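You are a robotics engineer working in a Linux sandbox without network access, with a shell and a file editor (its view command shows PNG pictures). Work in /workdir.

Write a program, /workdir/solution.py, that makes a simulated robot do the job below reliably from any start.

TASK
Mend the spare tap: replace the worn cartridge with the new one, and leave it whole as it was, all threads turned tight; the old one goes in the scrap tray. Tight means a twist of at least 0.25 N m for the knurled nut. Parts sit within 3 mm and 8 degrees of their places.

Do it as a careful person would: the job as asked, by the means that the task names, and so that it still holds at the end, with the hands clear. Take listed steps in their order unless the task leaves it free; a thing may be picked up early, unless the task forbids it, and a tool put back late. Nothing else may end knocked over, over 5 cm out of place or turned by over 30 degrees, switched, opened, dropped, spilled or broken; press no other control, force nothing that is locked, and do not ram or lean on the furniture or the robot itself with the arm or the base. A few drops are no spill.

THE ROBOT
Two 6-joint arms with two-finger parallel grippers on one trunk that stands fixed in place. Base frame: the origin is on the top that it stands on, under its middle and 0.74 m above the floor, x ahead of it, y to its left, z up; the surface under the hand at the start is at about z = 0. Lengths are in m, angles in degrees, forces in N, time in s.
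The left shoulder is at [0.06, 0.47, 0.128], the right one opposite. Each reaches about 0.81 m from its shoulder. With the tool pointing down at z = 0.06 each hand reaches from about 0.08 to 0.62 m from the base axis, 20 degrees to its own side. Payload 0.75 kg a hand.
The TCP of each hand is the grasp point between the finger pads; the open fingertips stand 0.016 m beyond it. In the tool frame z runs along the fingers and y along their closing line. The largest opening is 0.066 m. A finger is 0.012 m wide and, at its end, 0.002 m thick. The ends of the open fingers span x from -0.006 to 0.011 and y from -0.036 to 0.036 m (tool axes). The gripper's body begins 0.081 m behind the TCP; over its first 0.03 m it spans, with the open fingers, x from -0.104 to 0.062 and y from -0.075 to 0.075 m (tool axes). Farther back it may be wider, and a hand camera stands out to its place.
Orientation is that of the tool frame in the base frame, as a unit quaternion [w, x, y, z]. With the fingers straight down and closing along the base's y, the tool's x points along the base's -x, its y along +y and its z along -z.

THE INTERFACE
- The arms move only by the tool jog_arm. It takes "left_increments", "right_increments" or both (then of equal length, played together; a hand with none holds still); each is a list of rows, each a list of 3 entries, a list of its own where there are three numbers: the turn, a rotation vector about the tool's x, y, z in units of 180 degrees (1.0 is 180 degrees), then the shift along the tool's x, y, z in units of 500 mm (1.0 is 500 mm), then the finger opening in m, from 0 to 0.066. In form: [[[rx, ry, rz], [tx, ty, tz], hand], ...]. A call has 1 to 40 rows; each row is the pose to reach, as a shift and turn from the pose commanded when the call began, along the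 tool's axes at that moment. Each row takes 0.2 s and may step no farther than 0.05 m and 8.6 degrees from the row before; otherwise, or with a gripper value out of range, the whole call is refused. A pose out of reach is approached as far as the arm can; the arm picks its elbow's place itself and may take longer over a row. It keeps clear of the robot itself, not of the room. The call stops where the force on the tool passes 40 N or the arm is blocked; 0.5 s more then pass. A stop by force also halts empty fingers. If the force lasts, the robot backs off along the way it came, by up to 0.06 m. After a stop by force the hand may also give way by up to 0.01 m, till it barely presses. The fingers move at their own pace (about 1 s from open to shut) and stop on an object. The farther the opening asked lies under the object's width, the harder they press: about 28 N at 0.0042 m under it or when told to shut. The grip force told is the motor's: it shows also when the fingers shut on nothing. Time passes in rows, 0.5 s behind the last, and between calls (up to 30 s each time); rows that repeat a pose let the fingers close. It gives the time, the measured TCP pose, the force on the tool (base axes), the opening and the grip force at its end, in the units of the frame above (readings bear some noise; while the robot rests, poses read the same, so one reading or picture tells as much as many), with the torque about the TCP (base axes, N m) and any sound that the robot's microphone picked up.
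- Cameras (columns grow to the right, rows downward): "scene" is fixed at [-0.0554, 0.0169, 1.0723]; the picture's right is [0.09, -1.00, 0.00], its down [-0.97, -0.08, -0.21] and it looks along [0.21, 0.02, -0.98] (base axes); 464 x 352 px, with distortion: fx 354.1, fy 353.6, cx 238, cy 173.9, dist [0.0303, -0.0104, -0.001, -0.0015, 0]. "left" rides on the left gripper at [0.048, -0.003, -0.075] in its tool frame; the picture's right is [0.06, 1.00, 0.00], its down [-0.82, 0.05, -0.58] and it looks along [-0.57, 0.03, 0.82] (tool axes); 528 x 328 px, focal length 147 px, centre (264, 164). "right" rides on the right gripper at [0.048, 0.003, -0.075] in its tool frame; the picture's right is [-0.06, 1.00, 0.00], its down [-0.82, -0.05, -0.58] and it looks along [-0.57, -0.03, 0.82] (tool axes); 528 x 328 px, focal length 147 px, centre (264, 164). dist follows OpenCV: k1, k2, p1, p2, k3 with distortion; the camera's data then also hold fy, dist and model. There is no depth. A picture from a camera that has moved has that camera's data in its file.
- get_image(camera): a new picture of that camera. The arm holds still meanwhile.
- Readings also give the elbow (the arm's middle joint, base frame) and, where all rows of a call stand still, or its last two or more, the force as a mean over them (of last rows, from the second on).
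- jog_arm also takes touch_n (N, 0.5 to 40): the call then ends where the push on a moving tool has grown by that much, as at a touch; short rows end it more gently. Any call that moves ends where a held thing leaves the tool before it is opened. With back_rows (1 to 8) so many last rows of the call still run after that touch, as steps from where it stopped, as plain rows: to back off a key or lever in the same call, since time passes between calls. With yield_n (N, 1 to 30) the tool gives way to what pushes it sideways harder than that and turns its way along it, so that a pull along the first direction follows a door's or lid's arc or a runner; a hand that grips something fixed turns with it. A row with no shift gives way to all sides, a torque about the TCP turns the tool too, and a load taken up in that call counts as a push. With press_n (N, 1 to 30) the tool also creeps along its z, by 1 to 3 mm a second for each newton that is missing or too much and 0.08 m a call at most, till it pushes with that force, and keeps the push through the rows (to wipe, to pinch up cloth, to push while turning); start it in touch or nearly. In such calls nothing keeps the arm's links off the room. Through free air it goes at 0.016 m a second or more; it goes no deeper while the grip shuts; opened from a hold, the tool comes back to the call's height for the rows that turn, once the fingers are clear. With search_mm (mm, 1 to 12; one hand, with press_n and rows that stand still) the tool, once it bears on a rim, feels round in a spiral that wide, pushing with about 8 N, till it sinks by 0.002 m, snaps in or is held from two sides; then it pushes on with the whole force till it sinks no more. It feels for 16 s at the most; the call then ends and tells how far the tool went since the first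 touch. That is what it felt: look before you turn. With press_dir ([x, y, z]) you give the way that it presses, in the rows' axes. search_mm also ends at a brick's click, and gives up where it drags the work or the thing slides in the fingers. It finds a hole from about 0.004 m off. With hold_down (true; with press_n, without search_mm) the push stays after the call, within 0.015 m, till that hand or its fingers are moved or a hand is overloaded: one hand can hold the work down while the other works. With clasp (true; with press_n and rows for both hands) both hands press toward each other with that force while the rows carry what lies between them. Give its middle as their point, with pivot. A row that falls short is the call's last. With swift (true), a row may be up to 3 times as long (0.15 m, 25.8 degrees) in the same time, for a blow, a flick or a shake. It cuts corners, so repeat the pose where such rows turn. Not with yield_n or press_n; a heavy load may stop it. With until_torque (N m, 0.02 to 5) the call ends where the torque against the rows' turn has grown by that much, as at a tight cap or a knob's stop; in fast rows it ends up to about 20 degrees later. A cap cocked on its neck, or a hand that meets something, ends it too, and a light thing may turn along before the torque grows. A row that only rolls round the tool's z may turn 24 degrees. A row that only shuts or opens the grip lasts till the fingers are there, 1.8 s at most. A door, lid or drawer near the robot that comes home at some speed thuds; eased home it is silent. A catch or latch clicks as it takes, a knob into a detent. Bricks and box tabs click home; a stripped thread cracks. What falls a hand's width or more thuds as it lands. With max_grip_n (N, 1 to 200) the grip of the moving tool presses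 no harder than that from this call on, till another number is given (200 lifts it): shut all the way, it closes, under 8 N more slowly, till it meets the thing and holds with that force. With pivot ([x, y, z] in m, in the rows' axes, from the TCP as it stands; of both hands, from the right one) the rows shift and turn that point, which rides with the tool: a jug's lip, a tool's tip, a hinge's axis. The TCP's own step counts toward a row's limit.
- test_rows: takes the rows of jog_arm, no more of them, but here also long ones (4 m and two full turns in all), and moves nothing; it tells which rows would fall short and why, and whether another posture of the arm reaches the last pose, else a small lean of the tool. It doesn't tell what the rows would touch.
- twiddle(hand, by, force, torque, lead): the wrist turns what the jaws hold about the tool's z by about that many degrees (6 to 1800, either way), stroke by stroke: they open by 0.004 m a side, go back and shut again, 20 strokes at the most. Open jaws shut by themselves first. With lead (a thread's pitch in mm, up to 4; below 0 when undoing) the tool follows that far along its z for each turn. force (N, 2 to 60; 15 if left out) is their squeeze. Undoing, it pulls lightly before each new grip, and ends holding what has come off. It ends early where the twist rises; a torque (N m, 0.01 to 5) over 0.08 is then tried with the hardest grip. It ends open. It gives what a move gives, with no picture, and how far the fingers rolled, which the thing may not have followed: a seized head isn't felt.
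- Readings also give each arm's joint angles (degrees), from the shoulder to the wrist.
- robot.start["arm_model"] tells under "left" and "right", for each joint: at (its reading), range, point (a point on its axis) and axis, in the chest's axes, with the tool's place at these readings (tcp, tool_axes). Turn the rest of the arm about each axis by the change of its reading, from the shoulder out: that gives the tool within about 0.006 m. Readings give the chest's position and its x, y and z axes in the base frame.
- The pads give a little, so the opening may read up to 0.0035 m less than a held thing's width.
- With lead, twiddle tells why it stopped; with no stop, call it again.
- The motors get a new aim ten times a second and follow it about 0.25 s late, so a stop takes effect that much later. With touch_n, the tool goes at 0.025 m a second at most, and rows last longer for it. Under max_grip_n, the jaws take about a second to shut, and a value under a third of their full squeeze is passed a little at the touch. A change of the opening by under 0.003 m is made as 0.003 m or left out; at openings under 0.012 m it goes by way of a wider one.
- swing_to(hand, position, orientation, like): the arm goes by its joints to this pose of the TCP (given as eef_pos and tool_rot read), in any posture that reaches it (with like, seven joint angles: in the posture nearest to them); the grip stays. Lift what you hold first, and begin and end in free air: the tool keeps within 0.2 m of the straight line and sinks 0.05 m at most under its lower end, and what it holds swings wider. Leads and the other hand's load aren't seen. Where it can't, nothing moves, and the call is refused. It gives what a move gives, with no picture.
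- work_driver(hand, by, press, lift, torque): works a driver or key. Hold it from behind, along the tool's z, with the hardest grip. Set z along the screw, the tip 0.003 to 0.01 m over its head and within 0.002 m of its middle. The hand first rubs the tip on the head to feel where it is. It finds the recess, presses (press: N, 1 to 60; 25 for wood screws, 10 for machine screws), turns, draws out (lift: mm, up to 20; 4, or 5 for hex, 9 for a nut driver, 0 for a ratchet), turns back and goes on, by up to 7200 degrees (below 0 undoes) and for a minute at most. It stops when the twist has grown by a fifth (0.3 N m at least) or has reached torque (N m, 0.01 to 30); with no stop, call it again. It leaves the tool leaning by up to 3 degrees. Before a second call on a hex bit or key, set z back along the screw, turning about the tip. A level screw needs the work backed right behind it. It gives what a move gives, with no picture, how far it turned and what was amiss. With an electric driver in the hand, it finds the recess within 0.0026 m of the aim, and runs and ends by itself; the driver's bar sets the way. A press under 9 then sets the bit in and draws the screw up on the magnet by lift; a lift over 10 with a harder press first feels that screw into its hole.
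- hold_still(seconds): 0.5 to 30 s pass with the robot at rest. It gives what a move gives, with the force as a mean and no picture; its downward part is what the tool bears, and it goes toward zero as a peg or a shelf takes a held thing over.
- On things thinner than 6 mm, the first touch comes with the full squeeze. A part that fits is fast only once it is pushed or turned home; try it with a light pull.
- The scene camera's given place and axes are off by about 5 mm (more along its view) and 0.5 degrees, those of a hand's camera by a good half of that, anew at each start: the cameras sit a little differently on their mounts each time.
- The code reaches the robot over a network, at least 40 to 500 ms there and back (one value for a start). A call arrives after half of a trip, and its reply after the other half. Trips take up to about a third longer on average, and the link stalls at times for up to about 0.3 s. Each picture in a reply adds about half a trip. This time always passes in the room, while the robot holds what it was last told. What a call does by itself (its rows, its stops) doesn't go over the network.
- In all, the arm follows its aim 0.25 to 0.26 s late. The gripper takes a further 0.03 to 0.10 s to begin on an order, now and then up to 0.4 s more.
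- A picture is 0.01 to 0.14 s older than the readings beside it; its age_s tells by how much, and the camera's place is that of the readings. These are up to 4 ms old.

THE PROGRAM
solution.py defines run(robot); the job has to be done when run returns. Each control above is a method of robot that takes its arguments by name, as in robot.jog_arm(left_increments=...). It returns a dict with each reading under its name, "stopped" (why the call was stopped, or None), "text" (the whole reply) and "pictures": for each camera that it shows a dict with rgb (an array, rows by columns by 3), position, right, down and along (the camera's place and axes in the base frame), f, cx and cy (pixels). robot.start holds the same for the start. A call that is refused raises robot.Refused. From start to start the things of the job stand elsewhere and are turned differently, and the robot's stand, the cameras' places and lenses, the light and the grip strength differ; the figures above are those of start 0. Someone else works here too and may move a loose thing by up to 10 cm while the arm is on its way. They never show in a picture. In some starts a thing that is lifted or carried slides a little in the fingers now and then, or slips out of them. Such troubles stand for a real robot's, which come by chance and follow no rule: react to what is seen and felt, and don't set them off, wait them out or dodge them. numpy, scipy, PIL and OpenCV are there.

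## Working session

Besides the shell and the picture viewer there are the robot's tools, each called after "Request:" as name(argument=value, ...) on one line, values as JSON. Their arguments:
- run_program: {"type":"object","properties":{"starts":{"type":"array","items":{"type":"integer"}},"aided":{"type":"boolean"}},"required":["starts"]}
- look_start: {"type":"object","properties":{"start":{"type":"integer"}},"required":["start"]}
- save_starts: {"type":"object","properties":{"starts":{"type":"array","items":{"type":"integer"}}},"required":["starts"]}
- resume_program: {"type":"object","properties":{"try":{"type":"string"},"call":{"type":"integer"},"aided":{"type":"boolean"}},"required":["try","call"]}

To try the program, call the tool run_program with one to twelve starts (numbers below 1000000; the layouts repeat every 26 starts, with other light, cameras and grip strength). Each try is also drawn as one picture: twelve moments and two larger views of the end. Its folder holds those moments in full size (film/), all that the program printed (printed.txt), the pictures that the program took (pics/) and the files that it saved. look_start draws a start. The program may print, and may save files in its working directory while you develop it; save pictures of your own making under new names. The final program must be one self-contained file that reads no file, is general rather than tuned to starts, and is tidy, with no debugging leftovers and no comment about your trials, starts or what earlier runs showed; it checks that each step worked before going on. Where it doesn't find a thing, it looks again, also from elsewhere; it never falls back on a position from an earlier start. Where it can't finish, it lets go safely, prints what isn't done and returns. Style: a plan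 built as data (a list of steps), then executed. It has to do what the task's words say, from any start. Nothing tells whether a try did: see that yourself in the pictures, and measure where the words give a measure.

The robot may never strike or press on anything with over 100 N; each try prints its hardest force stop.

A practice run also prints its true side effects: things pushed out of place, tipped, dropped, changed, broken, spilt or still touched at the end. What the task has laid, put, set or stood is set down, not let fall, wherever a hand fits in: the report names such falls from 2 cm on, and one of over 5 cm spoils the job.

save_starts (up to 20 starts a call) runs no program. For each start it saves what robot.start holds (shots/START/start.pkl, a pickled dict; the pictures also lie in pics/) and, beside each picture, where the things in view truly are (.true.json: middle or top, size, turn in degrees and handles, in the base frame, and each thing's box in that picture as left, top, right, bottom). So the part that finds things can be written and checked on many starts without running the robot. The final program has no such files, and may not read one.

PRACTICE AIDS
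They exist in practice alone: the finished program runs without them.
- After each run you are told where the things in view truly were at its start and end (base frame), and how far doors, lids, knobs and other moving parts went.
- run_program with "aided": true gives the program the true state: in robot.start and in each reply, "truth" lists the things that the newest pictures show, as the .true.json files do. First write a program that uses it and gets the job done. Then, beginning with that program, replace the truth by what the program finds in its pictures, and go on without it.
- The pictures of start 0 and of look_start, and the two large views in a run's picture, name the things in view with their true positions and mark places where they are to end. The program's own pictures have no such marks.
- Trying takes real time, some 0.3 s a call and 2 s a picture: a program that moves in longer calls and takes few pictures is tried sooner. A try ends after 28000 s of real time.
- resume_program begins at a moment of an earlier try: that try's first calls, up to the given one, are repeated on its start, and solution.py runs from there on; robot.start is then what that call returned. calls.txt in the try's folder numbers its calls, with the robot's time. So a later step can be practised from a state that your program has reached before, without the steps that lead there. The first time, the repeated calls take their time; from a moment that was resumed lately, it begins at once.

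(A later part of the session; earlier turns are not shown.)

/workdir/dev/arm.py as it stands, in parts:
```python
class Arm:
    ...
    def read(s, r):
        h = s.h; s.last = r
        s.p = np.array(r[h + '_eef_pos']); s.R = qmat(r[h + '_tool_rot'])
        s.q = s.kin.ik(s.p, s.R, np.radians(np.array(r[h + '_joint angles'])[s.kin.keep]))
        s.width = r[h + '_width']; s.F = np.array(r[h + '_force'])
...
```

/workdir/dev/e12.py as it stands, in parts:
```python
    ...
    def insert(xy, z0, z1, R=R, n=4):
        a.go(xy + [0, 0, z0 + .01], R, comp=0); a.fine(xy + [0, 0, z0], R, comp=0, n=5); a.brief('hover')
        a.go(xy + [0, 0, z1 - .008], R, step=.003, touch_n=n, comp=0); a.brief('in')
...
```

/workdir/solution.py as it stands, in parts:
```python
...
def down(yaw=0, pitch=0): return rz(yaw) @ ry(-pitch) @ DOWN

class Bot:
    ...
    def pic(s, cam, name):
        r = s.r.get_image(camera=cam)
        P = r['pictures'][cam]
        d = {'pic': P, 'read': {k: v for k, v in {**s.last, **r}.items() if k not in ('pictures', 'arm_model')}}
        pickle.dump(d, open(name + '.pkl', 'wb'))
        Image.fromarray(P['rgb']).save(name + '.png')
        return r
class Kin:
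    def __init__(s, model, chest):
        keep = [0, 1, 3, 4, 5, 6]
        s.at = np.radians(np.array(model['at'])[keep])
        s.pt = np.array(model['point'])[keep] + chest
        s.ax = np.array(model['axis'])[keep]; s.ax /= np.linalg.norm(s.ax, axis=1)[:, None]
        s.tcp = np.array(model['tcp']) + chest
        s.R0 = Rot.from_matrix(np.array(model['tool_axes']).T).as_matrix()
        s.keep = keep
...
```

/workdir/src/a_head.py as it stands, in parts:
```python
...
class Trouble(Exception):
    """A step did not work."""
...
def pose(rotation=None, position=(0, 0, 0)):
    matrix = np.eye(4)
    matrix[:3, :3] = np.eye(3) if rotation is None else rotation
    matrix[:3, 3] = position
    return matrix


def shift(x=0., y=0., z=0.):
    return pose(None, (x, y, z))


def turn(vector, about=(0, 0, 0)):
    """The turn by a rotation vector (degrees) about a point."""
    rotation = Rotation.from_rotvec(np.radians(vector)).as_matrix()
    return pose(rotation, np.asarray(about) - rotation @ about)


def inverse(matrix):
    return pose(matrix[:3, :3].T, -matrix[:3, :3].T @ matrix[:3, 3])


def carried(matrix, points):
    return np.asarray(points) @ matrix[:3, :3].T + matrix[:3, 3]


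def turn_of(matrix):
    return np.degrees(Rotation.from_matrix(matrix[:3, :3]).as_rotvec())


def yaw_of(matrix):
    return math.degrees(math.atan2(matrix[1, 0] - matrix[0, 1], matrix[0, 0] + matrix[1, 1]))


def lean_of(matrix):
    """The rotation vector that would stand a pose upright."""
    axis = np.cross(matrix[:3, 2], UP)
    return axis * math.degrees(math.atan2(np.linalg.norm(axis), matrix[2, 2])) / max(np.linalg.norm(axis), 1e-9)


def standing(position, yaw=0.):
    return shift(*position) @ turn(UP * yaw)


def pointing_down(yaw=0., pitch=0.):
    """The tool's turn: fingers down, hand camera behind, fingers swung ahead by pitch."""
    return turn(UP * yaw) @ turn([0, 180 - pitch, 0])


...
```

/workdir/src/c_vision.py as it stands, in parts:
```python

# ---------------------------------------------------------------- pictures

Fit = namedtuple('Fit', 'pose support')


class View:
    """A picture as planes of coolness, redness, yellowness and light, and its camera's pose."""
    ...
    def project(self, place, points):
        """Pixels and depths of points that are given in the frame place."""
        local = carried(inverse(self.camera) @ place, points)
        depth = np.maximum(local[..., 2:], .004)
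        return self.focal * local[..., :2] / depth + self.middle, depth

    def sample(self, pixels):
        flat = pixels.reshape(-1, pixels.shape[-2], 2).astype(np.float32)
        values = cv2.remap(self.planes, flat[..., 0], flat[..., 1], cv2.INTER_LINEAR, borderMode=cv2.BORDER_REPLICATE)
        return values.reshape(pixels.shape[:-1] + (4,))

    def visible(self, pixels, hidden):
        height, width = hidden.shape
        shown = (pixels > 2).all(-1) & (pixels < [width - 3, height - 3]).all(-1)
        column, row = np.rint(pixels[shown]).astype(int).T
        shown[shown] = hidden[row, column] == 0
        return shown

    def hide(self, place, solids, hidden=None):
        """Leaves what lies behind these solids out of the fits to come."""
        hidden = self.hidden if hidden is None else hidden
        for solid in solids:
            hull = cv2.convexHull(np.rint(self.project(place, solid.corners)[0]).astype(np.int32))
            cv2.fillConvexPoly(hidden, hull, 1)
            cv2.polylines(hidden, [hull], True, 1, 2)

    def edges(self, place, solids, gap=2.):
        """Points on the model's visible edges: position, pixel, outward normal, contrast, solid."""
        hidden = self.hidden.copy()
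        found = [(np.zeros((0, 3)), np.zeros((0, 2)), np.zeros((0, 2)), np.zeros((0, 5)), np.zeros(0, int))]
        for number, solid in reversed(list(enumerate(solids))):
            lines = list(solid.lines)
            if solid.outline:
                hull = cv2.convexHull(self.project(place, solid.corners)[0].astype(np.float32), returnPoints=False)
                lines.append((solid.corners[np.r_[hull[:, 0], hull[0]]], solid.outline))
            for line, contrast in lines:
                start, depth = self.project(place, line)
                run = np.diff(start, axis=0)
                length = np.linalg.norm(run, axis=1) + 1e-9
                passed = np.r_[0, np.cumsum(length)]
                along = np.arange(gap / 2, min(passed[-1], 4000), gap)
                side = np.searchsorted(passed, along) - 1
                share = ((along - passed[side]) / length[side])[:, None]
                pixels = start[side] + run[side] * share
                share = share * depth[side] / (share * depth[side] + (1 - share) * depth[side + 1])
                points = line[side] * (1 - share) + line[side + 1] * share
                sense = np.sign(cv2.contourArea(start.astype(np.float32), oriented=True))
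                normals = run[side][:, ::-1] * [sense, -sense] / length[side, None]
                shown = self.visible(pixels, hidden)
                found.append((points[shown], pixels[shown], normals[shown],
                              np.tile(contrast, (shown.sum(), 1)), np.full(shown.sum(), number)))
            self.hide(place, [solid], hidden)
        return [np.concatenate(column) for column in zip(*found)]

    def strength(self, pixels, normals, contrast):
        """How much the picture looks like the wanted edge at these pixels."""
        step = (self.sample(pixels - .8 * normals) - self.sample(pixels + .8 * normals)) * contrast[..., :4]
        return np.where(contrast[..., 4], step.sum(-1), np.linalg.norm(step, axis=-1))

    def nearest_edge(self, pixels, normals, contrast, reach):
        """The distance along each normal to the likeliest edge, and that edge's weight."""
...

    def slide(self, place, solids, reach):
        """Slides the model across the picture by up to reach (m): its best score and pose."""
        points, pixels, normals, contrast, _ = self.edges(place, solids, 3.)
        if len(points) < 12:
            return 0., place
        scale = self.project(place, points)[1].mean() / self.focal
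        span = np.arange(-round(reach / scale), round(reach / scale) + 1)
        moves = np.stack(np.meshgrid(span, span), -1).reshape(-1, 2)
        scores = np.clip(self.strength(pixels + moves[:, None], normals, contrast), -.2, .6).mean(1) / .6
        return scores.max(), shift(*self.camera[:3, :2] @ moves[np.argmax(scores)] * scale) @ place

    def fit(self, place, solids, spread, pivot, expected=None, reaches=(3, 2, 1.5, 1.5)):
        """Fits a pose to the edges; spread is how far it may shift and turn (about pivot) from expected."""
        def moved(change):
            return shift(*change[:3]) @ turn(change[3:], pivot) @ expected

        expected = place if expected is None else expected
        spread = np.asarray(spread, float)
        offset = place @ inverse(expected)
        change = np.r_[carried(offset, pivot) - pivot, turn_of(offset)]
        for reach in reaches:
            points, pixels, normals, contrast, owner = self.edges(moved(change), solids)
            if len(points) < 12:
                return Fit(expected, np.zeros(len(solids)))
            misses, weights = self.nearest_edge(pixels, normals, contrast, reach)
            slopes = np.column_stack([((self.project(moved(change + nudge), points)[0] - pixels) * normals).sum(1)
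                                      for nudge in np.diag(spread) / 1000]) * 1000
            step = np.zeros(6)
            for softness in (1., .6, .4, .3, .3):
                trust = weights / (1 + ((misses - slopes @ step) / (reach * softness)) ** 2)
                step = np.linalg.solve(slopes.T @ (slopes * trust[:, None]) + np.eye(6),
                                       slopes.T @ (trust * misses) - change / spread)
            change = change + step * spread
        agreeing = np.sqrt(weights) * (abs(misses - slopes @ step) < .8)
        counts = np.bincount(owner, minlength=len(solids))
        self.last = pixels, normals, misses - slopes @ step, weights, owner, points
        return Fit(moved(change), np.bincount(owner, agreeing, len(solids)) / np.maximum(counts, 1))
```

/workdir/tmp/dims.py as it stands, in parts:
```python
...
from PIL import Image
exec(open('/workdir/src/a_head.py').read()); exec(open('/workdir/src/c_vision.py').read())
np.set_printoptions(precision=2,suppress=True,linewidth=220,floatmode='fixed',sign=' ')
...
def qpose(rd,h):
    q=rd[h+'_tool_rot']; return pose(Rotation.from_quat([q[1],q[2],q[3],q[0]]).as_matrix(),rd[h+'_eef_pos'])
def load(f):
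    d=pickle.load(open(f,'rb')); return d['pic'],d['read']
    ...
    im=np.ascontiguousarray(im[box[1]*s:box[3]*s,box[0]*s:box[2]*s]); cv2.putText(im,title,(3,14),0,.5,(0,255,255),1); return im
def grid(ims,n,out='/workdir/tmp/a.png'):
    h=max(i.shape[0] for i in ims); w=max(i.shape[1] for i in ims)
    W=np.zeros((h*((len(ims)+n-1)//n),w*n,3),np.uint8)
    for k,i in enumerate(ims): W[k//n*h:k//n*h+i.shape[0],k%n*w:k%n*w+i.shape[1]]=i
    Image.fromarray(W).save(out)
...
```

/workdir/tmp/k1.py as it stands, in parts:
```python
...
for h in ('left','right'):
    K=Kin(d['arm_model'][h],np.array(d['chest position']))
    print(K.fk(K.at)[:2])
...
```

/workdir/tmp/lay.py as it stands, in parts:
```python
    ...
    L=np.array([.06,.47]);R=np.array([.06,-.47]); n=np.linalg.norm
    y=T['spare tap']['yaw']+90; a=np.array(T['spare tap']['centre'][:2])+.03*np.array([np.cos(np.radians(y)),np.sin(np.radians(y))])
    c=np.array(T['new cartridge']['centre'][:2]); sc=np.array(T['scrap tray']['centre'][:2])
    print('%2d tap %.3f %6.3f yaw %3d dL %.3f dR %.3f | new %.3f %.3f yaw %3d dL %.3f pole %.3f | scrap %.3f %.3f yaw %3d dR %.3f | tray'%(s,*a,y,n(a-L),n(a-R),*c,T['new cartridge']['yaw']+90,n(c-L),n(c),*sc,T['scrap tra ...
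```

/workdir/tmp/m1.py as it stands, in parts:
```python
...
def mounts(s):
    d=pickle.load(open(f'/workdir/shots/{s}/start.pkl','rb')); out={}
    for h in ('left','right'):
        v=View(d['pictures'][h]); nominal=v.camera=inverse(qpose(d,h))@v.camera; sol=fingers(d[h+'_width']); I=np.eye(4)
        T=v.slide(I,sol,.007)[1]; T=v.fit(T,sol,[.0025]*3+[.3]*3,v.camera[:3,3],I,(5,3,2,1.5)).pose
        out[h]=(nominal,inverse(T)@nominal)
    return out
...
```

```bash
cd /workdir && cat > src/b_models.py <<'EOF'
# ---------------------------------------------------------------- models
# A thing's frame lies under its axis, at its foot; spout, lever and rib point along -x.
# A contrast weighs the picture's planes, inside less outside; its last entry tells if the sign counts.

ANY, BLUE, GREY = (3, 3, 3, 5, 0), (5, 0, 0, 0, 1), (3, 0, 0, -4, 1)
RED, GOLD, HOLE = (0, 5, -3, 0, 1), (0, 0, 5, 0, 1), (-3, 0, 0, 4, 1)

Solid = namedtuple('Solid', 'name corners outline lines', defaults=(None, ()))
Part = namedtuple('Part', 'name solids seat height grip width entry')


def circle(radius, height):
    angles = np.linspace(0, 2 * np.pi, 49)
    return np.column_stack([radius * np.cos(angles), radius * np.sin(angles), np.full(49, height)])


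def cylinder(radius, foot, top):
    return np.vstack([circle(radius, foot), circle(radius, top)])


def box(xs, ys, zs):
    return np.array([[x, y, z] for x in xs for y in ys for z in zs], float)


def placed(place, solids):
    return [Solid(name, carried(place, corners), outline, [(carried(place, line), kind) for line, kind in lines])
            for name, corners, outline, lines in solids]


def only(solids, *names):
    """The solids of other names keep no edges: they merely hide what lies behind them."""
    return [solid if solid.name in names else Solid(solid.name, solid.corners) for solid in solids]


def fingers(opening):
    """The two fingers, in the tool frame."""
    edge = np.array([[.015, .0177, -.02], [.0076, .0021, .016], [.0076, .0003, .016],
                     [-.002, .0003, .016], [-.0162, .004, -.025]]) + [0, opening / 2, 0]
    root = box((-.023, .02), (opening / 2 + .008, opening / 2 + .03), (-.045,))
    return [Solid('finger', np.vstack([edge, root]) * [1, side, 1], None, [(edge * [1, side, 1], GREY)])
            for side in (-1, 1)]


def cartridge(foot=0.):
    """As much of a cartridge as stands above foot."""
    pieces = [(.034, Solid('cartridge', cylinder(.015, foot, .034), ANY)),
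              (.034, Solid('rib', box((-.017, -.015), (-.002, .002), (max(foot, .012), .034)), RED)),
              (.052, Solid('cartridge', cylinder(.009, max(foot, .034), .052), ANY)),
              (.074, Solid('cartridge', box((-.0045, .0045), (-.0045, .0045), (max(foot, .052), .074)), ANY))]
    return [solid for top, solid in pieces if top > foot]


# seat: the height of its foot on the tap; grip: where the fingers take it, over its foot;
# entry: how far over its seat it meets the narrowest fit.
WORN = Part('worn cartridge', cartridge(), .107, .074, .046, .018, .026)
NEW = Part('new cartridge', cartridge(), .107, .074, .064, .009, .026)
WASHER = Part('thrust washer', [Solid('washer', cylinder(.016, 0, .004), GREY, [(circle(.0101, .004), HOLE)])],
              .141, .004, .0075, .032, .018)
NUT = Part('knurled nut', [Solid('nut', cylinder(.0228, 0, .025), GOLD, [(circle(.01, .025), ANY)])],
           .123, .025, .010, .046, .014)
RING = Part('limiter ring', [Solid('ring', cylinder(.0141, 0, .008), RED, [(circle(.0095, .008), ANY)])],
            .148, .008, .0085, .028, .011)
DOME = Part('dome cover', [Solid('dome', np.vstack([cylinder(.0265, 0, .041), circle(.0215, .047)]), ANY,
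                                 [(circle(.0265, .041), ANY), (circle(.0215, .047), ANY), (circle(.0112, .047), ANY)])],
            .115, .047, .021, .053, .018)
HANDLE = Part('mixer handle', [Solid('handle', cylinder(.019, 0, .02)),
                               Solid('handle', box((-.08, -.018), (-.008, .008), (.017, .0205)), ANY),
                               Solid('handle', cylinder(.019, .018, .024), None, [(circle(.0186, .0235), ANY)])],
              .1655, .024, .0095, .038, .0155)
STACK = [WASHER, NUT, RING, DOME, HANDLE]

BODY = [Solid('plate', box((-.06, .06), (-.075, .075), (0, .016)), BLUE),
        Solid('body', cylinder(.0315, .016, .021), ANY),
        Solid('spout', box((-.119, -.02), (-.013, .013), (.06, .09))),
        Solid('body', cylinder(.0258, .09, .115), None, [(circle(.0258, .115), ANY)])]
NECK = Solid('body', cylinder(.019, .115, .133), GOLD, [(circle(.0163, .133), ANY)])


def tap_model(mounted):
    """What shows of the tap with these parts on it, from the bottom up."""
    def seated(part, solids=None):
        return placed(shift(z=part.seat), solids or part.solids)

    if not mounted:
        return BODY + [NECK]
    if DOME in mounted:
        return BODY[:3] + seated(DOME) + (seated(HANDLE) if HANDLE in mounted else seated(NEW, cartridge(.054)))
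    solids = BODY + (seated(NUT) if NUT in mounted else [NECK._replace(lines=())] + seated(NEW, cartridge(.026)[:2]))
    top = mounted[-1]
    if top in (WASHER, RING):
        solids = solids + seated(top)
    return solids + seated(NEW, cartridge(top.seat + top.height - NEW.seat if top in STACK else .034))


EOF
python - <<'EOF'
import re
s=open('/workdir/src/c_vision.py').read()
s=s.replace('''        """Points on the model's visible edges: position, pixel, outward normal, contrast, solid."""''','''        """Points on the model's visible edges: position, pixel, outward normal, contrast, solid's number."""''')
i=s.index('    def slide('); j=s.index('    def fit(')
s=s[:i]+'''    def slide(self, place, solids, reach):
        """Slides the model level by up to reach: its best score and pose."""
        points, _, normals, contrast, _ = self.edges(place, solids, 3.)
        if len(points) < 12:
            return 0., place
        few = slice(None, None, 1 + len(points) // 120)
        points, normals, contrast = carried(place, points[few]), normals[few], contrast[few]
        stride = self.project(np.eye(4), points)[1].mean() / self.focal
        span = np.arange(-round(reach / stride), round(reach / stride) + 1) * stride
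        moves = np.stack(np.meshgrid(span, span, [0]), -1).reshape(-1, 1, 3)
        pixels = self.project(np.eye(4), points + moves)[0]
        values = np.clip(self.strength(pixels, normals, contrast) / .6, -.3, 1)
        scores = np.where(self.visible(pixels, self.hidden), values, .2).mean(1)
        return scores.max(), shift(*moves[np.argmax(scores), 0]) @ place

'''+s[j:]
s=s.replace("return Fit(expected, np.zeros(len(solids)))","return Fit(expected, 0.)")
s=s.replace("""        counts = np.bincount(owner, minlength=len(solids))
""","")
s=s.replace("np.bincount(owner, agreeing, len(solids)) / np.maximum(counts, 1))","agreeing.mean())")
s=s.replace("""        flat = pixels.reshape(-1, pixels.shape[-2], 2).astype(np.float32)""","""        flat = pixels.reshape(-1, pixels.shape[-2], 2).astype(np.float32)""")
s=s.rstrip()+'''

    def from_above(self, height):
        """The picture laid on a level plane over the table, each plane less the wood's; and where it shows."""
        pixels, depth = self.project(shift(z=height), TABLE)
        shown = self.visible(pixels, self.hidden) & (depth[..., 0] > .02)
        planes = self.sample(pixels)
        warm = shown & (planes[..., 0] < -.1) & (planes[..., 1] < .25)
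        if not warm.any():
            raise Trouble('the table does not show')
        return planes - np.median(planes[warm], 0), shown

    def patch(self, tint, size, height, yaws):
        """The rectangle on the table that stands out most by its tint: its score and pose."""
        planes, shown = self.from_above(height)
        colour = np.clip(planes @ tint[0] - tint[1], 0, 1) * shown
        best = 0., None
        for yaw in yaws:
            means = []
            for kernel in footprint(size, yaw), footprint(np.add(size, .04), yaw) - footprint(size, yaw):
                seen = cv2.filter2D(shown.astype(float), -1, kernel, borderType=cv2.BORDER_CONSTANT)
                means.append(cv2.filter2D(colour, -1, kernel, borderType=cv2.BORDER_CONSTANT)
                             / np.maximum(seen, .6 * kernel.sum()))
            scores = means[0] - means[1]
            if scores.max() > best[0]:
                best = scores.max(), standing(TABLE[np.unravel_index(np.argmax(scores), scores.shape)], yaw)
        return best


def footprint(size, yaw=0.):
    """A turned rectangle as a mask with the table's grid."""
    span = np.arange(-44, 45) * CELL
    local = carried(turn(-UP * yaw), np.stack(np.meshgrid(span, span, [0], indexing='ij'), -1)[:, :, 0])
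    return (abs(local[..., :2]) <= np.divide(size, 2)).all(-1).astype(float)


'''
s=s.replace("""Fit = namedtuple('Fit', 'pose support')
""","""Fit = namedtuple('Fit', 'pose support')
CELL = .003
TABLE = np.stack(np.meshgrid(np.arange(-.03, .55, CELL), np.arange(-.6, .6, CELL), [0], indexing='ij'), -1)[:, :, 0]
""")
open('/workdir/src/c_vision.py','w').write(s)
EOF
cat > tmp/off.py <<'EOF'
import sys, pickle, glob, json, time
from PIL import Image
for _f in sorted(glob.glob('/workdir/src/*.py')): exec(open(_f).read())
np.set_printoptions(precision=2,suppress=True,linewidth=220,floatmode='fixed',sign=' ')
def qpose(rd,h):
    q=rd[h+'_tool_rot']; return pose(Rotation.from_quat([q[1],q[2],q[3],q[0]]).as_matrix(),rd[h+'_eef_pos'])
def overlay(v,rgb,items,s=3,box=(150,10,380,230),title=''):
    im=((rgb/255.)**.7*255).astype(np.uint8); im=cv2.resize(im,None,fx=s,fy=s,interpolation=cv2.INTER_CUBIC)
    for place,solids in items:
      P,px,nr,ct,ow=v.edges(place,solids)
      if not len(P): continue
      ms,ws=v.nearest_edge(px,nr,ct,1.5)
      for q,m,w in zip(px,ms,ws):
        c=(0,255,0) if w>.25 and abs(m)<.5 else (255,255,0) if w>.25 and abs(m)<1 else (255,0,255)
        cv2.circle(im,tuple(np.round(((q+.5)*s-.5)*8).astype(int)),7,c,-1,cv2.LINE_AA,3)
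    im=np.ascontiguousarray(im[box[1]*s:box[3]*s,box[0]*s:box[2]*s]); cv2.putText(im,title,(3,14),0,.5,(0,255,255),1); return im
def grid(ims,n,out='/workdir/tmp/a.png'):
    h=max(i.shape[0] for i in ims); w=max(i.shape[1] for i in ims)
    W=np.zeros((h*((len(ims)+n-1)//n),w*n,3),np.uint8)
    for k,i in enumerate(ims): W[k//n*h:k//n*h+i.shape[0],k%n*w:k%n*w+i.shape[1]]=i
    Image.fromarray(W).save(out)
def start_truth(s):
    T={}
    for f in glob.glob(f'/workdir/shots/{s%26}/pics/*.true.json'):
        for t in json.load(open(f))['things']:
            if 'centre' in t: T[t['name']]=t
    y=T['spare tap']['yaw']+90; a=np.array(T['spare tap']['centre'][:2])+.03*np.array([np.cos(np.radians(y)),np.sin(np.radians(y))])
    P={k:standing([*t['centre'][:2],0],t['yaw']+90) for k,t in T.items()}; P['tap']=standing([*a,0],y); return P
EOF
cat > tmp/c1.py <<'EOF'
exec(open('/workdir/tmp/off.py').read())
ims=[]
for s in range(26):
    d=pickle.load(open(f'/workdir/shots/{s}/start.pkl','rb')); T=start_truth(s); out=[]
    for cam in ('scene','right'):
        v=View(d['pictures'][cam])
        if cam!='scene': v.hide(qpose(d,cam),fingers(.066))
        for name,args in (('tap',((np.array([5,0,0,0]),1.1),(.12,.15),.015,range(-60,61,6))),('scrap tray',((np.array([0,5,0,0]),.5),(.11,.13),.015,range(-45,46,15))),('new cartridge',((np.array([5,0,0,0]),2.2),(.03,.03),.02,[0]))):
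            sc,P=v.patch(*args); 
            out.append('%.2f %4d %4d'%(sc,np.linalg.norm((P-T[name])[:2,3])*1000,yaw_of(P)-yaw_of(T[name])) if P is not None else '   none       ')
        pl,sh=v.from_above(.015)
        if s%3==0: ims.append(np.dstack([np.clip(pl[...,1]*500,0,255),np.clip(pl[...,0]*200+60,0,255),np.clip(pl[...,0]*400,0,255)]).astype(np.uint8)[::-1,::-1]*sh[::-1,::-1,None])
    print(s,' | '.join(out))
grid(ims,4)
EOF
export OMP_NUM_THREADS=1 OPENBLAS_NUM_THREADS=1; time python tmp/c1.py
```

```text
0 0.44    6   -2 | 0.62    4   -1 | 0.00    9  -10 | 0.40   17   -2 | 0.30   16  -46 |    none       Traceback (most recent call last):
  File "/workdir/tmp/c1.py", line 4, in <module>
    d=pickle.load(open(f'/workdir/shots/{s}/start.pkl','rb')); T=start_truth(s); out=[]
                                                                 ~~~~~~~~~~~^^^
  File "<string>", line 28, in start_truth
KeyError: 'yaw'

real	0m1.940s
user	0m1.623s
sys	0m0.132s
```

View /workdir/tmp/a.png

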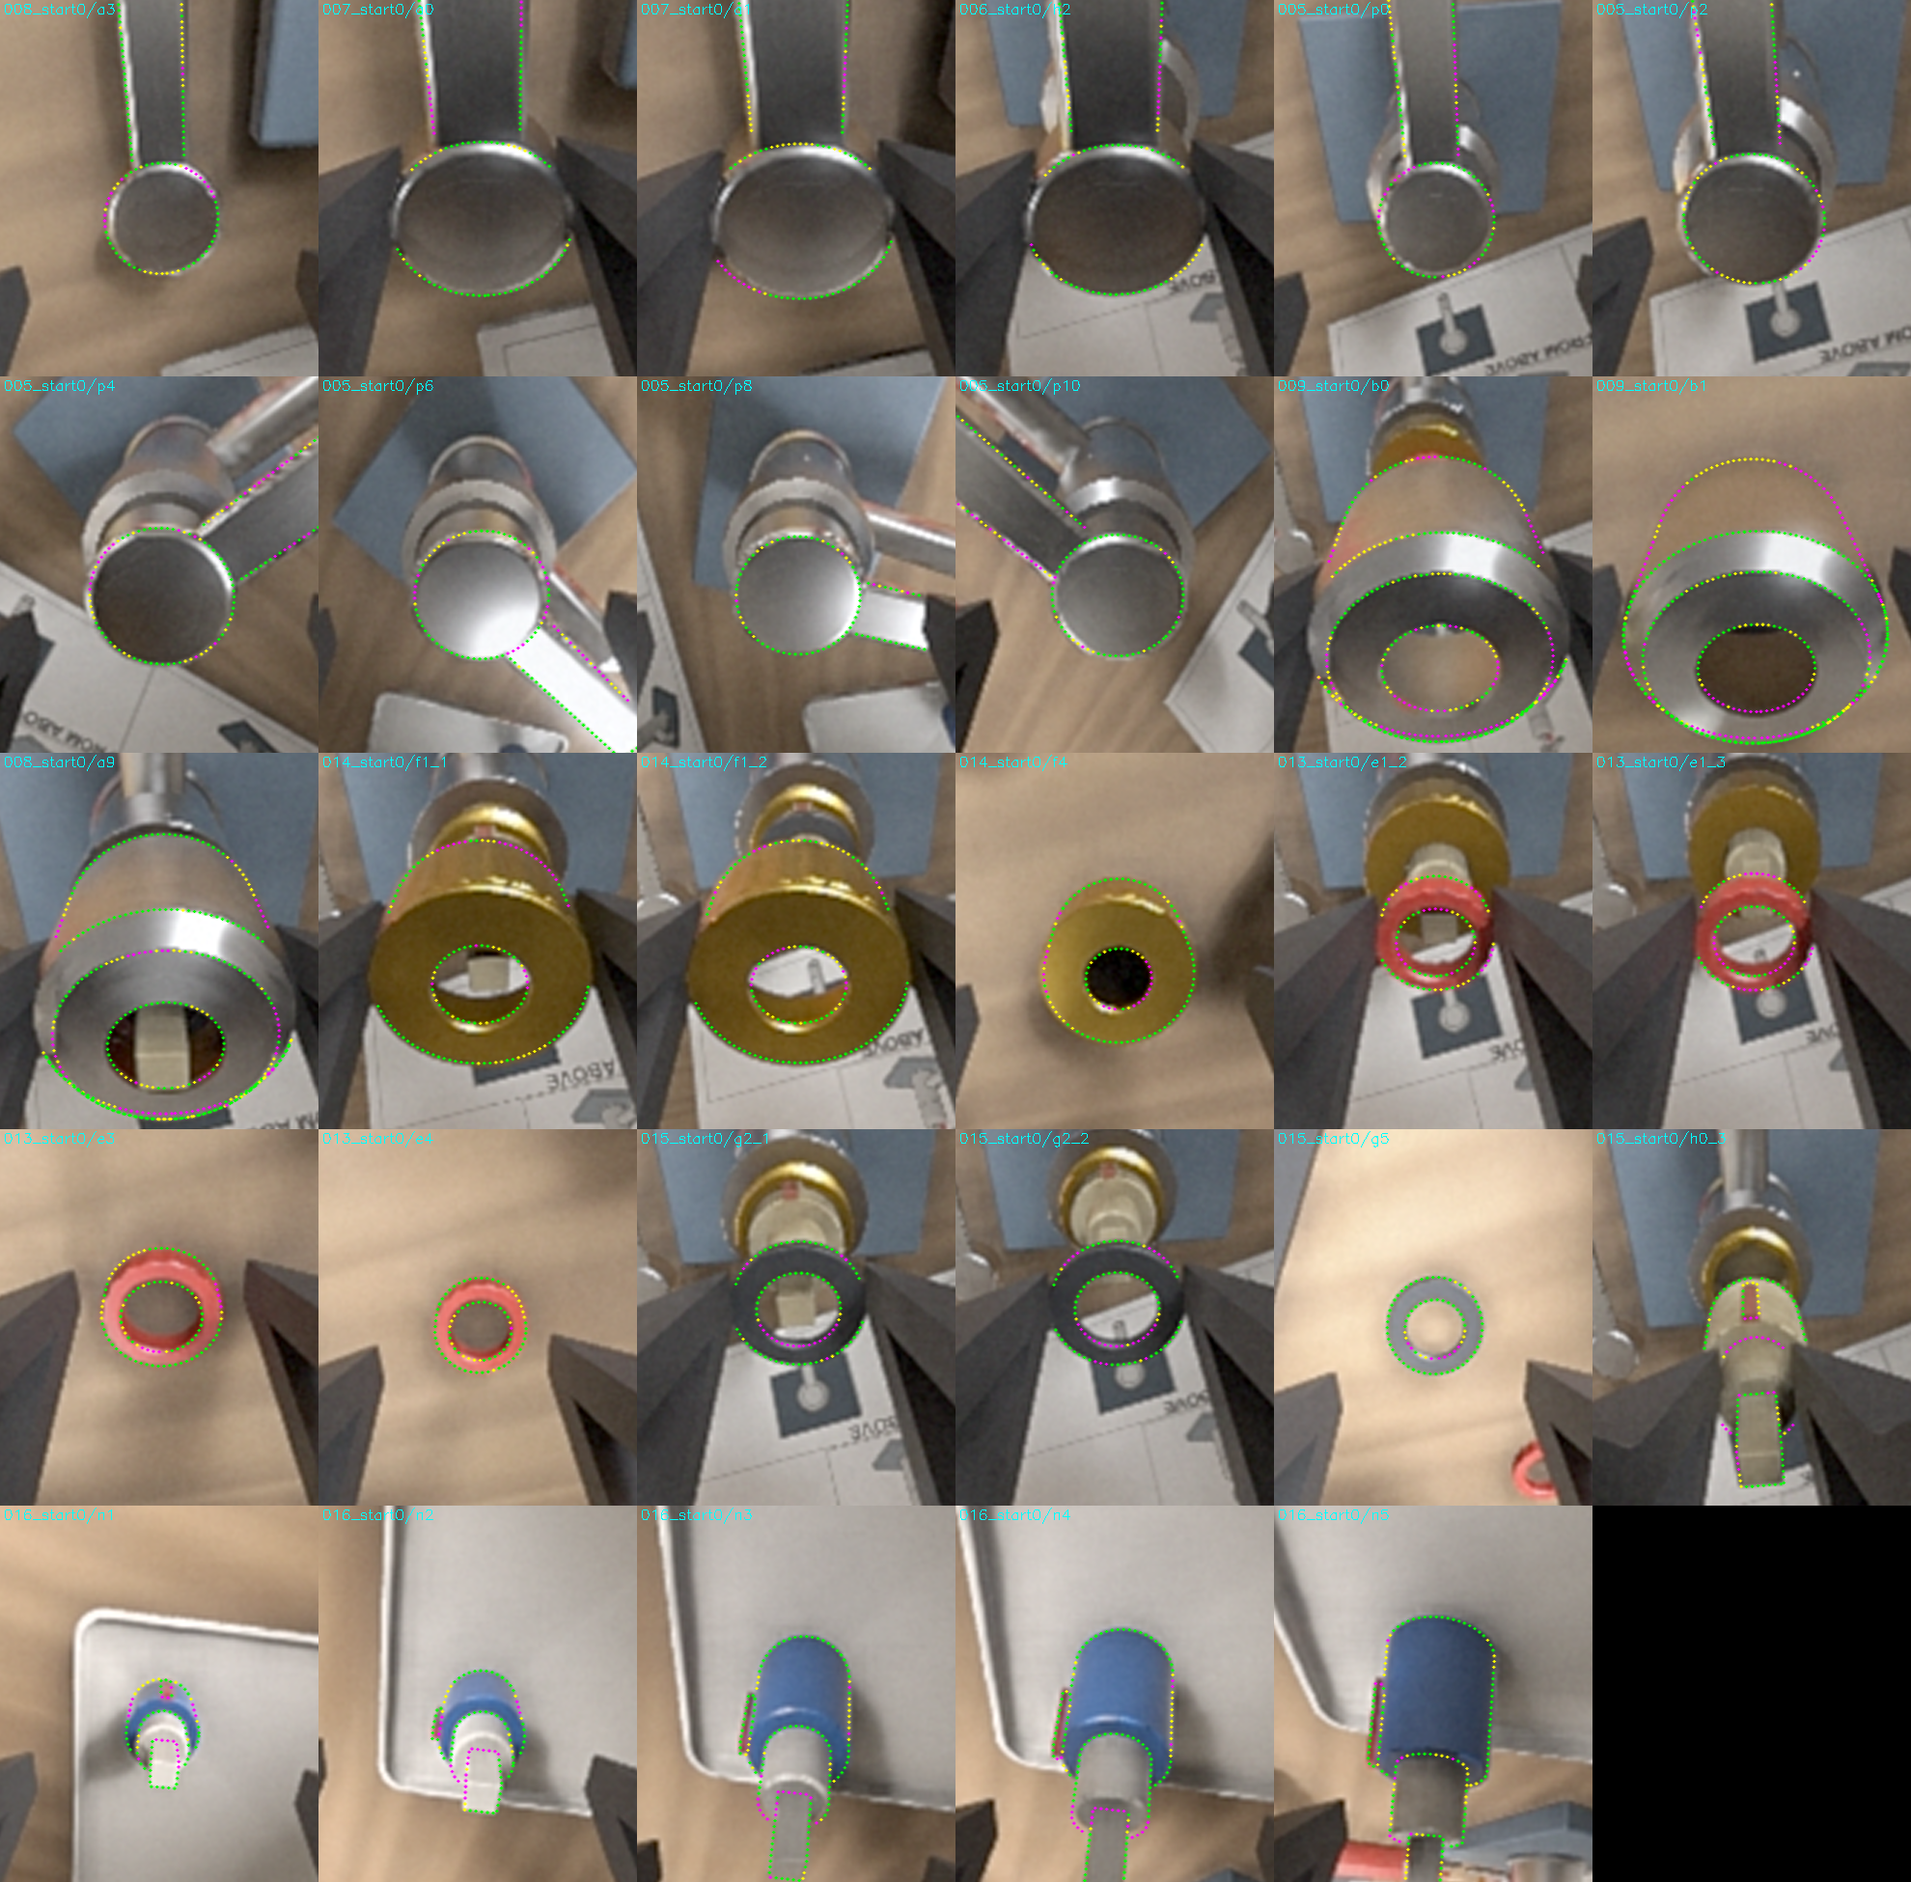

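```bash
cd /workdir && sed -i "s/t\['yaw'\]+90) for/t.get('yaw',0)+90) for/" tmp/off.py && cat > src/d_arm.py <<'EOF'
# ---------------------------------------------------------------- arms

OPEN = .066
CRUISE = .24


class Arm:
    """One arm with its hand and camera.

    The hand truly leans against what the motors read, and the camera sits a little off its given
    place. Both are measured in pictures, and pose is the reading with that lean put right.
    """

    def __init__(self, robot, side):
        start = robot.start
        self.robot, self.side = robot, side
        self.outward = 1 if side == 'left' else -1
        self.model = start['arm_model'][side]
        self.shoulder = np.add(start['chest position'], self.model['point'][1])
        self.lean = np.eye(3)
        self.opening = OPEN
        self.part = self.hold = None
        self.note(start)
        view = View(start['pictures'][side])
        view.camera = self.given_mount = inverse(self.reading) @ view.camera
        model = fingers(self.width)
        found = view.fit(view.slide(np.eye(4), model, .007)[1], model, [.0025] * 3 + [.3] * 3,
                         view.camera[:3, 3], np.eye(4), (5, 3, 2, 1.5))
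        self.mount = inverse(found.pose) @ self.given_mount

    def note(self, reply):
        w, x, y, z = reply[f'{self.side}_tool_rot']
        self.reading = pose(Rotation.from_quat([x, y, z, w]).as_matrix(), reply[f'{self.side}_eef_pos'])
        self.width = reply[f'{self.side}_width']
        self.angles = np.array(reply[f'{self.side}_joint angles'])
        self.reply = reply

    @property
    def pose(self):
        return pose(self.lean @ self.reading[:3, :3], self.reading[:3, 3])

    @property
    def height(self):
        return self.reading[2, 3]

    def look(self):
        view = View(self.robot.get_image(camera=self.side)['pictures'][self.side])
        self.reading = view.camera @ inverse(self.given_mount)
        view.camera = self.pose @ self.mount
        view.hide(self.pose, fingers(self.width))
        return view

    def rows(self, changes):
        return {f'{self.side}_increments': [[(turn_of(change) / 180).tolist(), (change[:3, 3] * 2).tolist(), self.opening]
                                            for change in changes]}

    def changes(self, targets):
        return [inverse(self.reading) @ pose(self.lean.T @ target[:3, :3], target[:3, 3]) for target in targets]

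    def play(self, changes, **options):
        """Runs rows, given as changes of the tool frame; tells whether they were stopped."""
        self.note(self.robot.jog_arm(**self.rows(changes), **options))
        if self.part and self.width < self.part.width - .005:
            lost, self.part = self.part, None
            raise Trouble(f'the {lost.name} has left the fingers')
        return bool(self.reply['stopped'])

    def reaches(self, target):
        """Whether the arm can go straight to a pose."""
        change = self.changes([target])
        return 'fall short' not in self.robot.test_rows(**self.rows(change))['text']

    def move(self, *waypoints, pace=.03, **options):
        """Goes straight from waypoint to waypoint, by at most pace a row."""
        targets = [self.pose]
        for waypoint in waypoints:
            start = targets[-1]
            way, roll = waypoint[:3, 3] - start[:3, 3], turn_of(waypoint @ inverse(start))
            count = math.ceil(max(np.linalg.norm(way) / pace, np.linalg.norm(roll) / 8, 1))
            targets += [shift(*way * share) @ turn(roll * share, start[:3, 3]) @ start
                        for share in np.arange(1, count + 1) / count]
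        changes = [np.eye(4)] + self.changes(targets[1:])
        return any(self.play([inverse(changes[first]) @ change for change in changes[first + 1:first + 41]], **options)
                   for first in range(0, len(changes) - 1, 40))

    def travel(self, target):
        """Goes over everything on the table and comes down to target; the joints' slack is then taken up."""
        level = max(CRUISE, target[2, 3] + .012)
        waypoints = [shift(z=level - target[2, 3]) @ target]
        if self.height < level - .03:
            waypoints.insert(0, shift(z=level - self.height) @ self.pose)
        if self.move(*waypoints) or self.move(target):
            raise Trouble(f'the {self.side} arm was stopped on its way')

    def grip(self, opening):
        self.opening = opening
        self.play([np.eye(4)])

    def lower(self, target, steer=True):
        """Sinks to target in steps that grow shorter, steering on the way; tells how far above it was held up."""
        owed = 0.
        while self.height > target[2, 3] + .0006 and owed < .005:
            before = self.pose
            left = self.height - target[2, 3]
            step = min(left, np.clip(left / 3, .0025, .01))
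            aside = (target[:2, 3] - before[:2, 3]) * .7 * steer
            roll = turn_of(target @ inverse(before)) * .7 * steer
            if self.move(shift(*aside, -step) @ turn(roll, before[:3, 3]) @ before):
                break
            sunk = before[2, 3] - self.height
            owed = 0. if sunk > .4 * step else owed + max(step, .0015) - sunk
        return self.height - target[2, 3]

    def tool_at(self, angles):
        """The tool's pose at these joint angles, and each joint's moment for a unit force down."""
        place, axes = np.eye(4), []
        for angle, at, point, axis in zip(angles, *(self.model[key] for key in ('at', 'point', 'axis'))):
            axes.append((carried(place, point), place[:3, :3] @ axis))
            place = place @ turn(np.multiply(axis, angle - at), point)
        tool = place @ pose(Rotation.from_matrix(np.transpose(self.model['tool_axes'])).as_matrix(), self.model['tcp'])
        return tool, np.array([-np.cross(axis, tool[:3, 3] - point)[2] for point, axis in axes])


EOF
cat > dev/hook.py <<'EOF'
import pickle, time, base64, zlib
np.set_printoptions(precision=1, suppress=True, linewidth=220, floatmode='fixed')
LOG = []
class Spy:
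    def __init__(s, robot): s.r = robot; s.n = 0; s.start = robot.start; s.Refused = robot.Refused; s.pic = None; s.truth = None; s.clock = 0
    def __getattr__(s, name):
        def call(**kw):
            s.n += 1; r = getattr(s.r, name)(**kw)
            if name == 'get_image': s.pic = r['pictures'][kw['camera']]; s.truth = r.get('truth')
            s.clock = r.get('clock', s.clock)
            return r
        return call
def brief(a, tag=''):
    L = a.reply; h = a.side; P = a.pose
    extra = [l for l in L['text'].split('\n') if not l.startswith(('left_', 'right_', 'chest', 'clock', 'right joints', 'left joints', 'stops so far'))]
    print('  #%d %.0fs %s%s' % (a.robot.n, L['clock'], h[0], tag), P[:3, 3] * 1000, 'yaw %.1f' % yaw_of(P @ inverse(pointing_down())), 'lean', lean_of(P @ turn([180, 0, 0]))[:2], 'F', L[h + '_force'], 'Tz', L[h + '_ft_torque'][2], 'w %.1f' % (L[h + '_width'] * 1000), 'g', L[h + '_grip_force'], extra or '')
_note = Arm.note
def note(a, r):
    _note(a, r)
    if hasattr(a, 'mount'): brief(a)
Arm.note = note
_look = Arm.look
JOB = [None]
def state(job):
    return {k: v for k, v in job.__dict__.items() if k not in ('robot', 'left', 'right', 'main')} | {'main': getattr(getattr(job, 'main', None), 'side', None)} | {h: {k: (v.name if k == 'part' and v else v) for k, v in getattr(job, h).__dict__.items() if k not in ('robot', 'reply')} for h in ('left', 'right')} | {'mounted': [p.name for p in job.mounted]}
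def look(a):
    v = _look(a); s = a.robot
    pickle.dump(dict(pic=s.pic, truth=s.truth, side=a.side, pose=a.pose, mount=a.mount, width=a.width, state=state(JOB[0]) if JOB[0] else None), open('v%03d.pkl' % s.n, 'wb'))
    print('  #%d look' % s.n)
    return v
Arm.look = look
def truth(s, *names):
    for t in s.truth or []:
        if 'centre' in t and any(n in t['name'] for n in names): print('     TRUTH', t['name'], t['centre'], t.get('yaw'), t.get('tilt'), t.get('foot_top_z'))
EOF
cat > dev/s1.py <<'EOF'
def run(robot):
    robot = Spy(robot); L, R = Arm(robot, 'left'), Arm(robot, 'right')
    for a in (L, R):
        a.move(shift(.22, .24 * a.outward, .28) @ pointing_down(0, -10)); a.look()
    r = robot.test_rows(**L.rows([shift(z=.01)])); print(r)
    r = robot.test_rows(**L.rows([shift(.16, -.23, .2)])); print(r)
    L.move(shift(.22, .30, .24) @ pointing_down(-50, 10)); L.look()
    print(L.tool_at(L.angles))
EOF
cat src/*.py dev/hook.py dev/s1.py > solution.py; export OMP_NUM_THREADS=1 OPENBLAS_NUM_THREADS=1; time python tmp/c1.py
```

```text
0 0.44    6   -2 | 0.62    4   -1 | 0.00    9  -10 | 0.40   17   -2 | 0.30   16  -46 |    none       
1 0.40   17   -2 | 0.63   13   -7 | 0.00   34  -13 | 0.44   20    3 | 0.66   15    8 |    none       
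2 0.29    5    5 | 0.61    3    1 | 0.11    9   22 | 0.42    5   -1 | 0.70   16    1 |    none       
3 0.40   14   -1 | 0.60   31   -4 | 0.07   11    6 | 0.39   38   -1 | 0.70   32   -4 | 0.07   53    6
4 0.35   17    0 | 0.64   11   -7 | 0.10   17   -6 | 0.39   24    6 | 0.42   48  -52 |    none       
5 0.36    3    2 | 0.62    5    9 | 0.59    7    9 | 0.36   26    2 | 0.54   12   55 |    none       
6 0.42   11   -4 | 0.59    6   -7 | 0.49   17    7 | 0.48   13    2 | 0.67   15    8 |    none       
7 0.42    3    2 | 0.65    8   -1 | 0.29    2  -19 | 0.37   23    9 | 0.63   46   14 |    none       
8 0.32   39  -67 | 0.57   30   -8 | 0.30   10   18 | 0.44   26    5 | 0.68   38    7 |    none       
9 0.40   27   69 | 0.60   12   -1 | 0.29    5  -25 | 0.40   19    3 | 0.70   12   -1 |    none       
10 0.39  287   35 | 0.57   24    0 | 0.04   11   25 | 0.41   22    0 | 0.66   19    0 |    none       
11 0.30    5   -4 | 0.49    3  -72 | 0.03   14   25 | 0.37   17    8 | 0.24   50  -72 |    none       
12 0.30   15   -4 | 0.43    3   -5 |    none        | 0.05   68   31 | 0.26   41  -35 |    none       
13 0.35    5   -2 | 0.58    9  -10 | 0.31    5   15 | 0.36   33    4 | 0.51   19    4 |    none       
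14 0.35    1    1 | 0.63    6  -69 | 0.22    7   34 | 0.38   16   -4 | 0.19   51   21 |    none       
15 0.47    3   -2 | 0.43   16  -10 |    none        | 0.52   11   -2 | 0.70    5  -10 |    none       
16 0.38    8    0 | 0.69   10  -74 | 0.04    7  -17 | 0.35   12    0 | 0.67    2  -74 |    none       
17 0.44    5    1 | 0.61   17   -4 | 0.05    6  -10 | 0.42   35    1 | 0.66   39   -4 | 0.02   36  -10
18 0.45    5   -2 | 0.62   13    0 | 0.04    2   23 | 0.39   32    4 | 0.65   30    0 |    none       
19 0.42   16    2 | 0.65   15   84 | 0.03   16    4 | 0.37    8    2 | 0.62   23   -6 |    none       
20 0.46    1    1 | 0.65    1   73 | 0.07    7    1 | 0.44   17    1 | 0.45   35  -17 |    none       
21 0.37    8    2 | 0.60   17   -7 | 0.38    3    3 | 0.33   21    2 | 0.57   38    8 |    none       
22 0.32    0   -1 | 0.53    1   13 | 0.02    8   15 | 0.33   10   -1 | 0.60   14   -1 |    none       
23 0.40   11    0 | 0.71   16    9 | 0.31   12   -2 | 0.35    8    0 | 0.73   15    9 | 0.07   13   -2
24 0.39    9    2 | 0.65   10  -13 | 0.01   12   18 | 0.40    9   -3 | 0.49   32   32 |    none       
25 0.37  232  -38 | 0.61    8   -5 | 0.01    5    0 | 0.46    5   -2 | 0.68    7   -5 |    none       
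real	0m30.520s
user	0m30.003s
sys	0m0.166s
```

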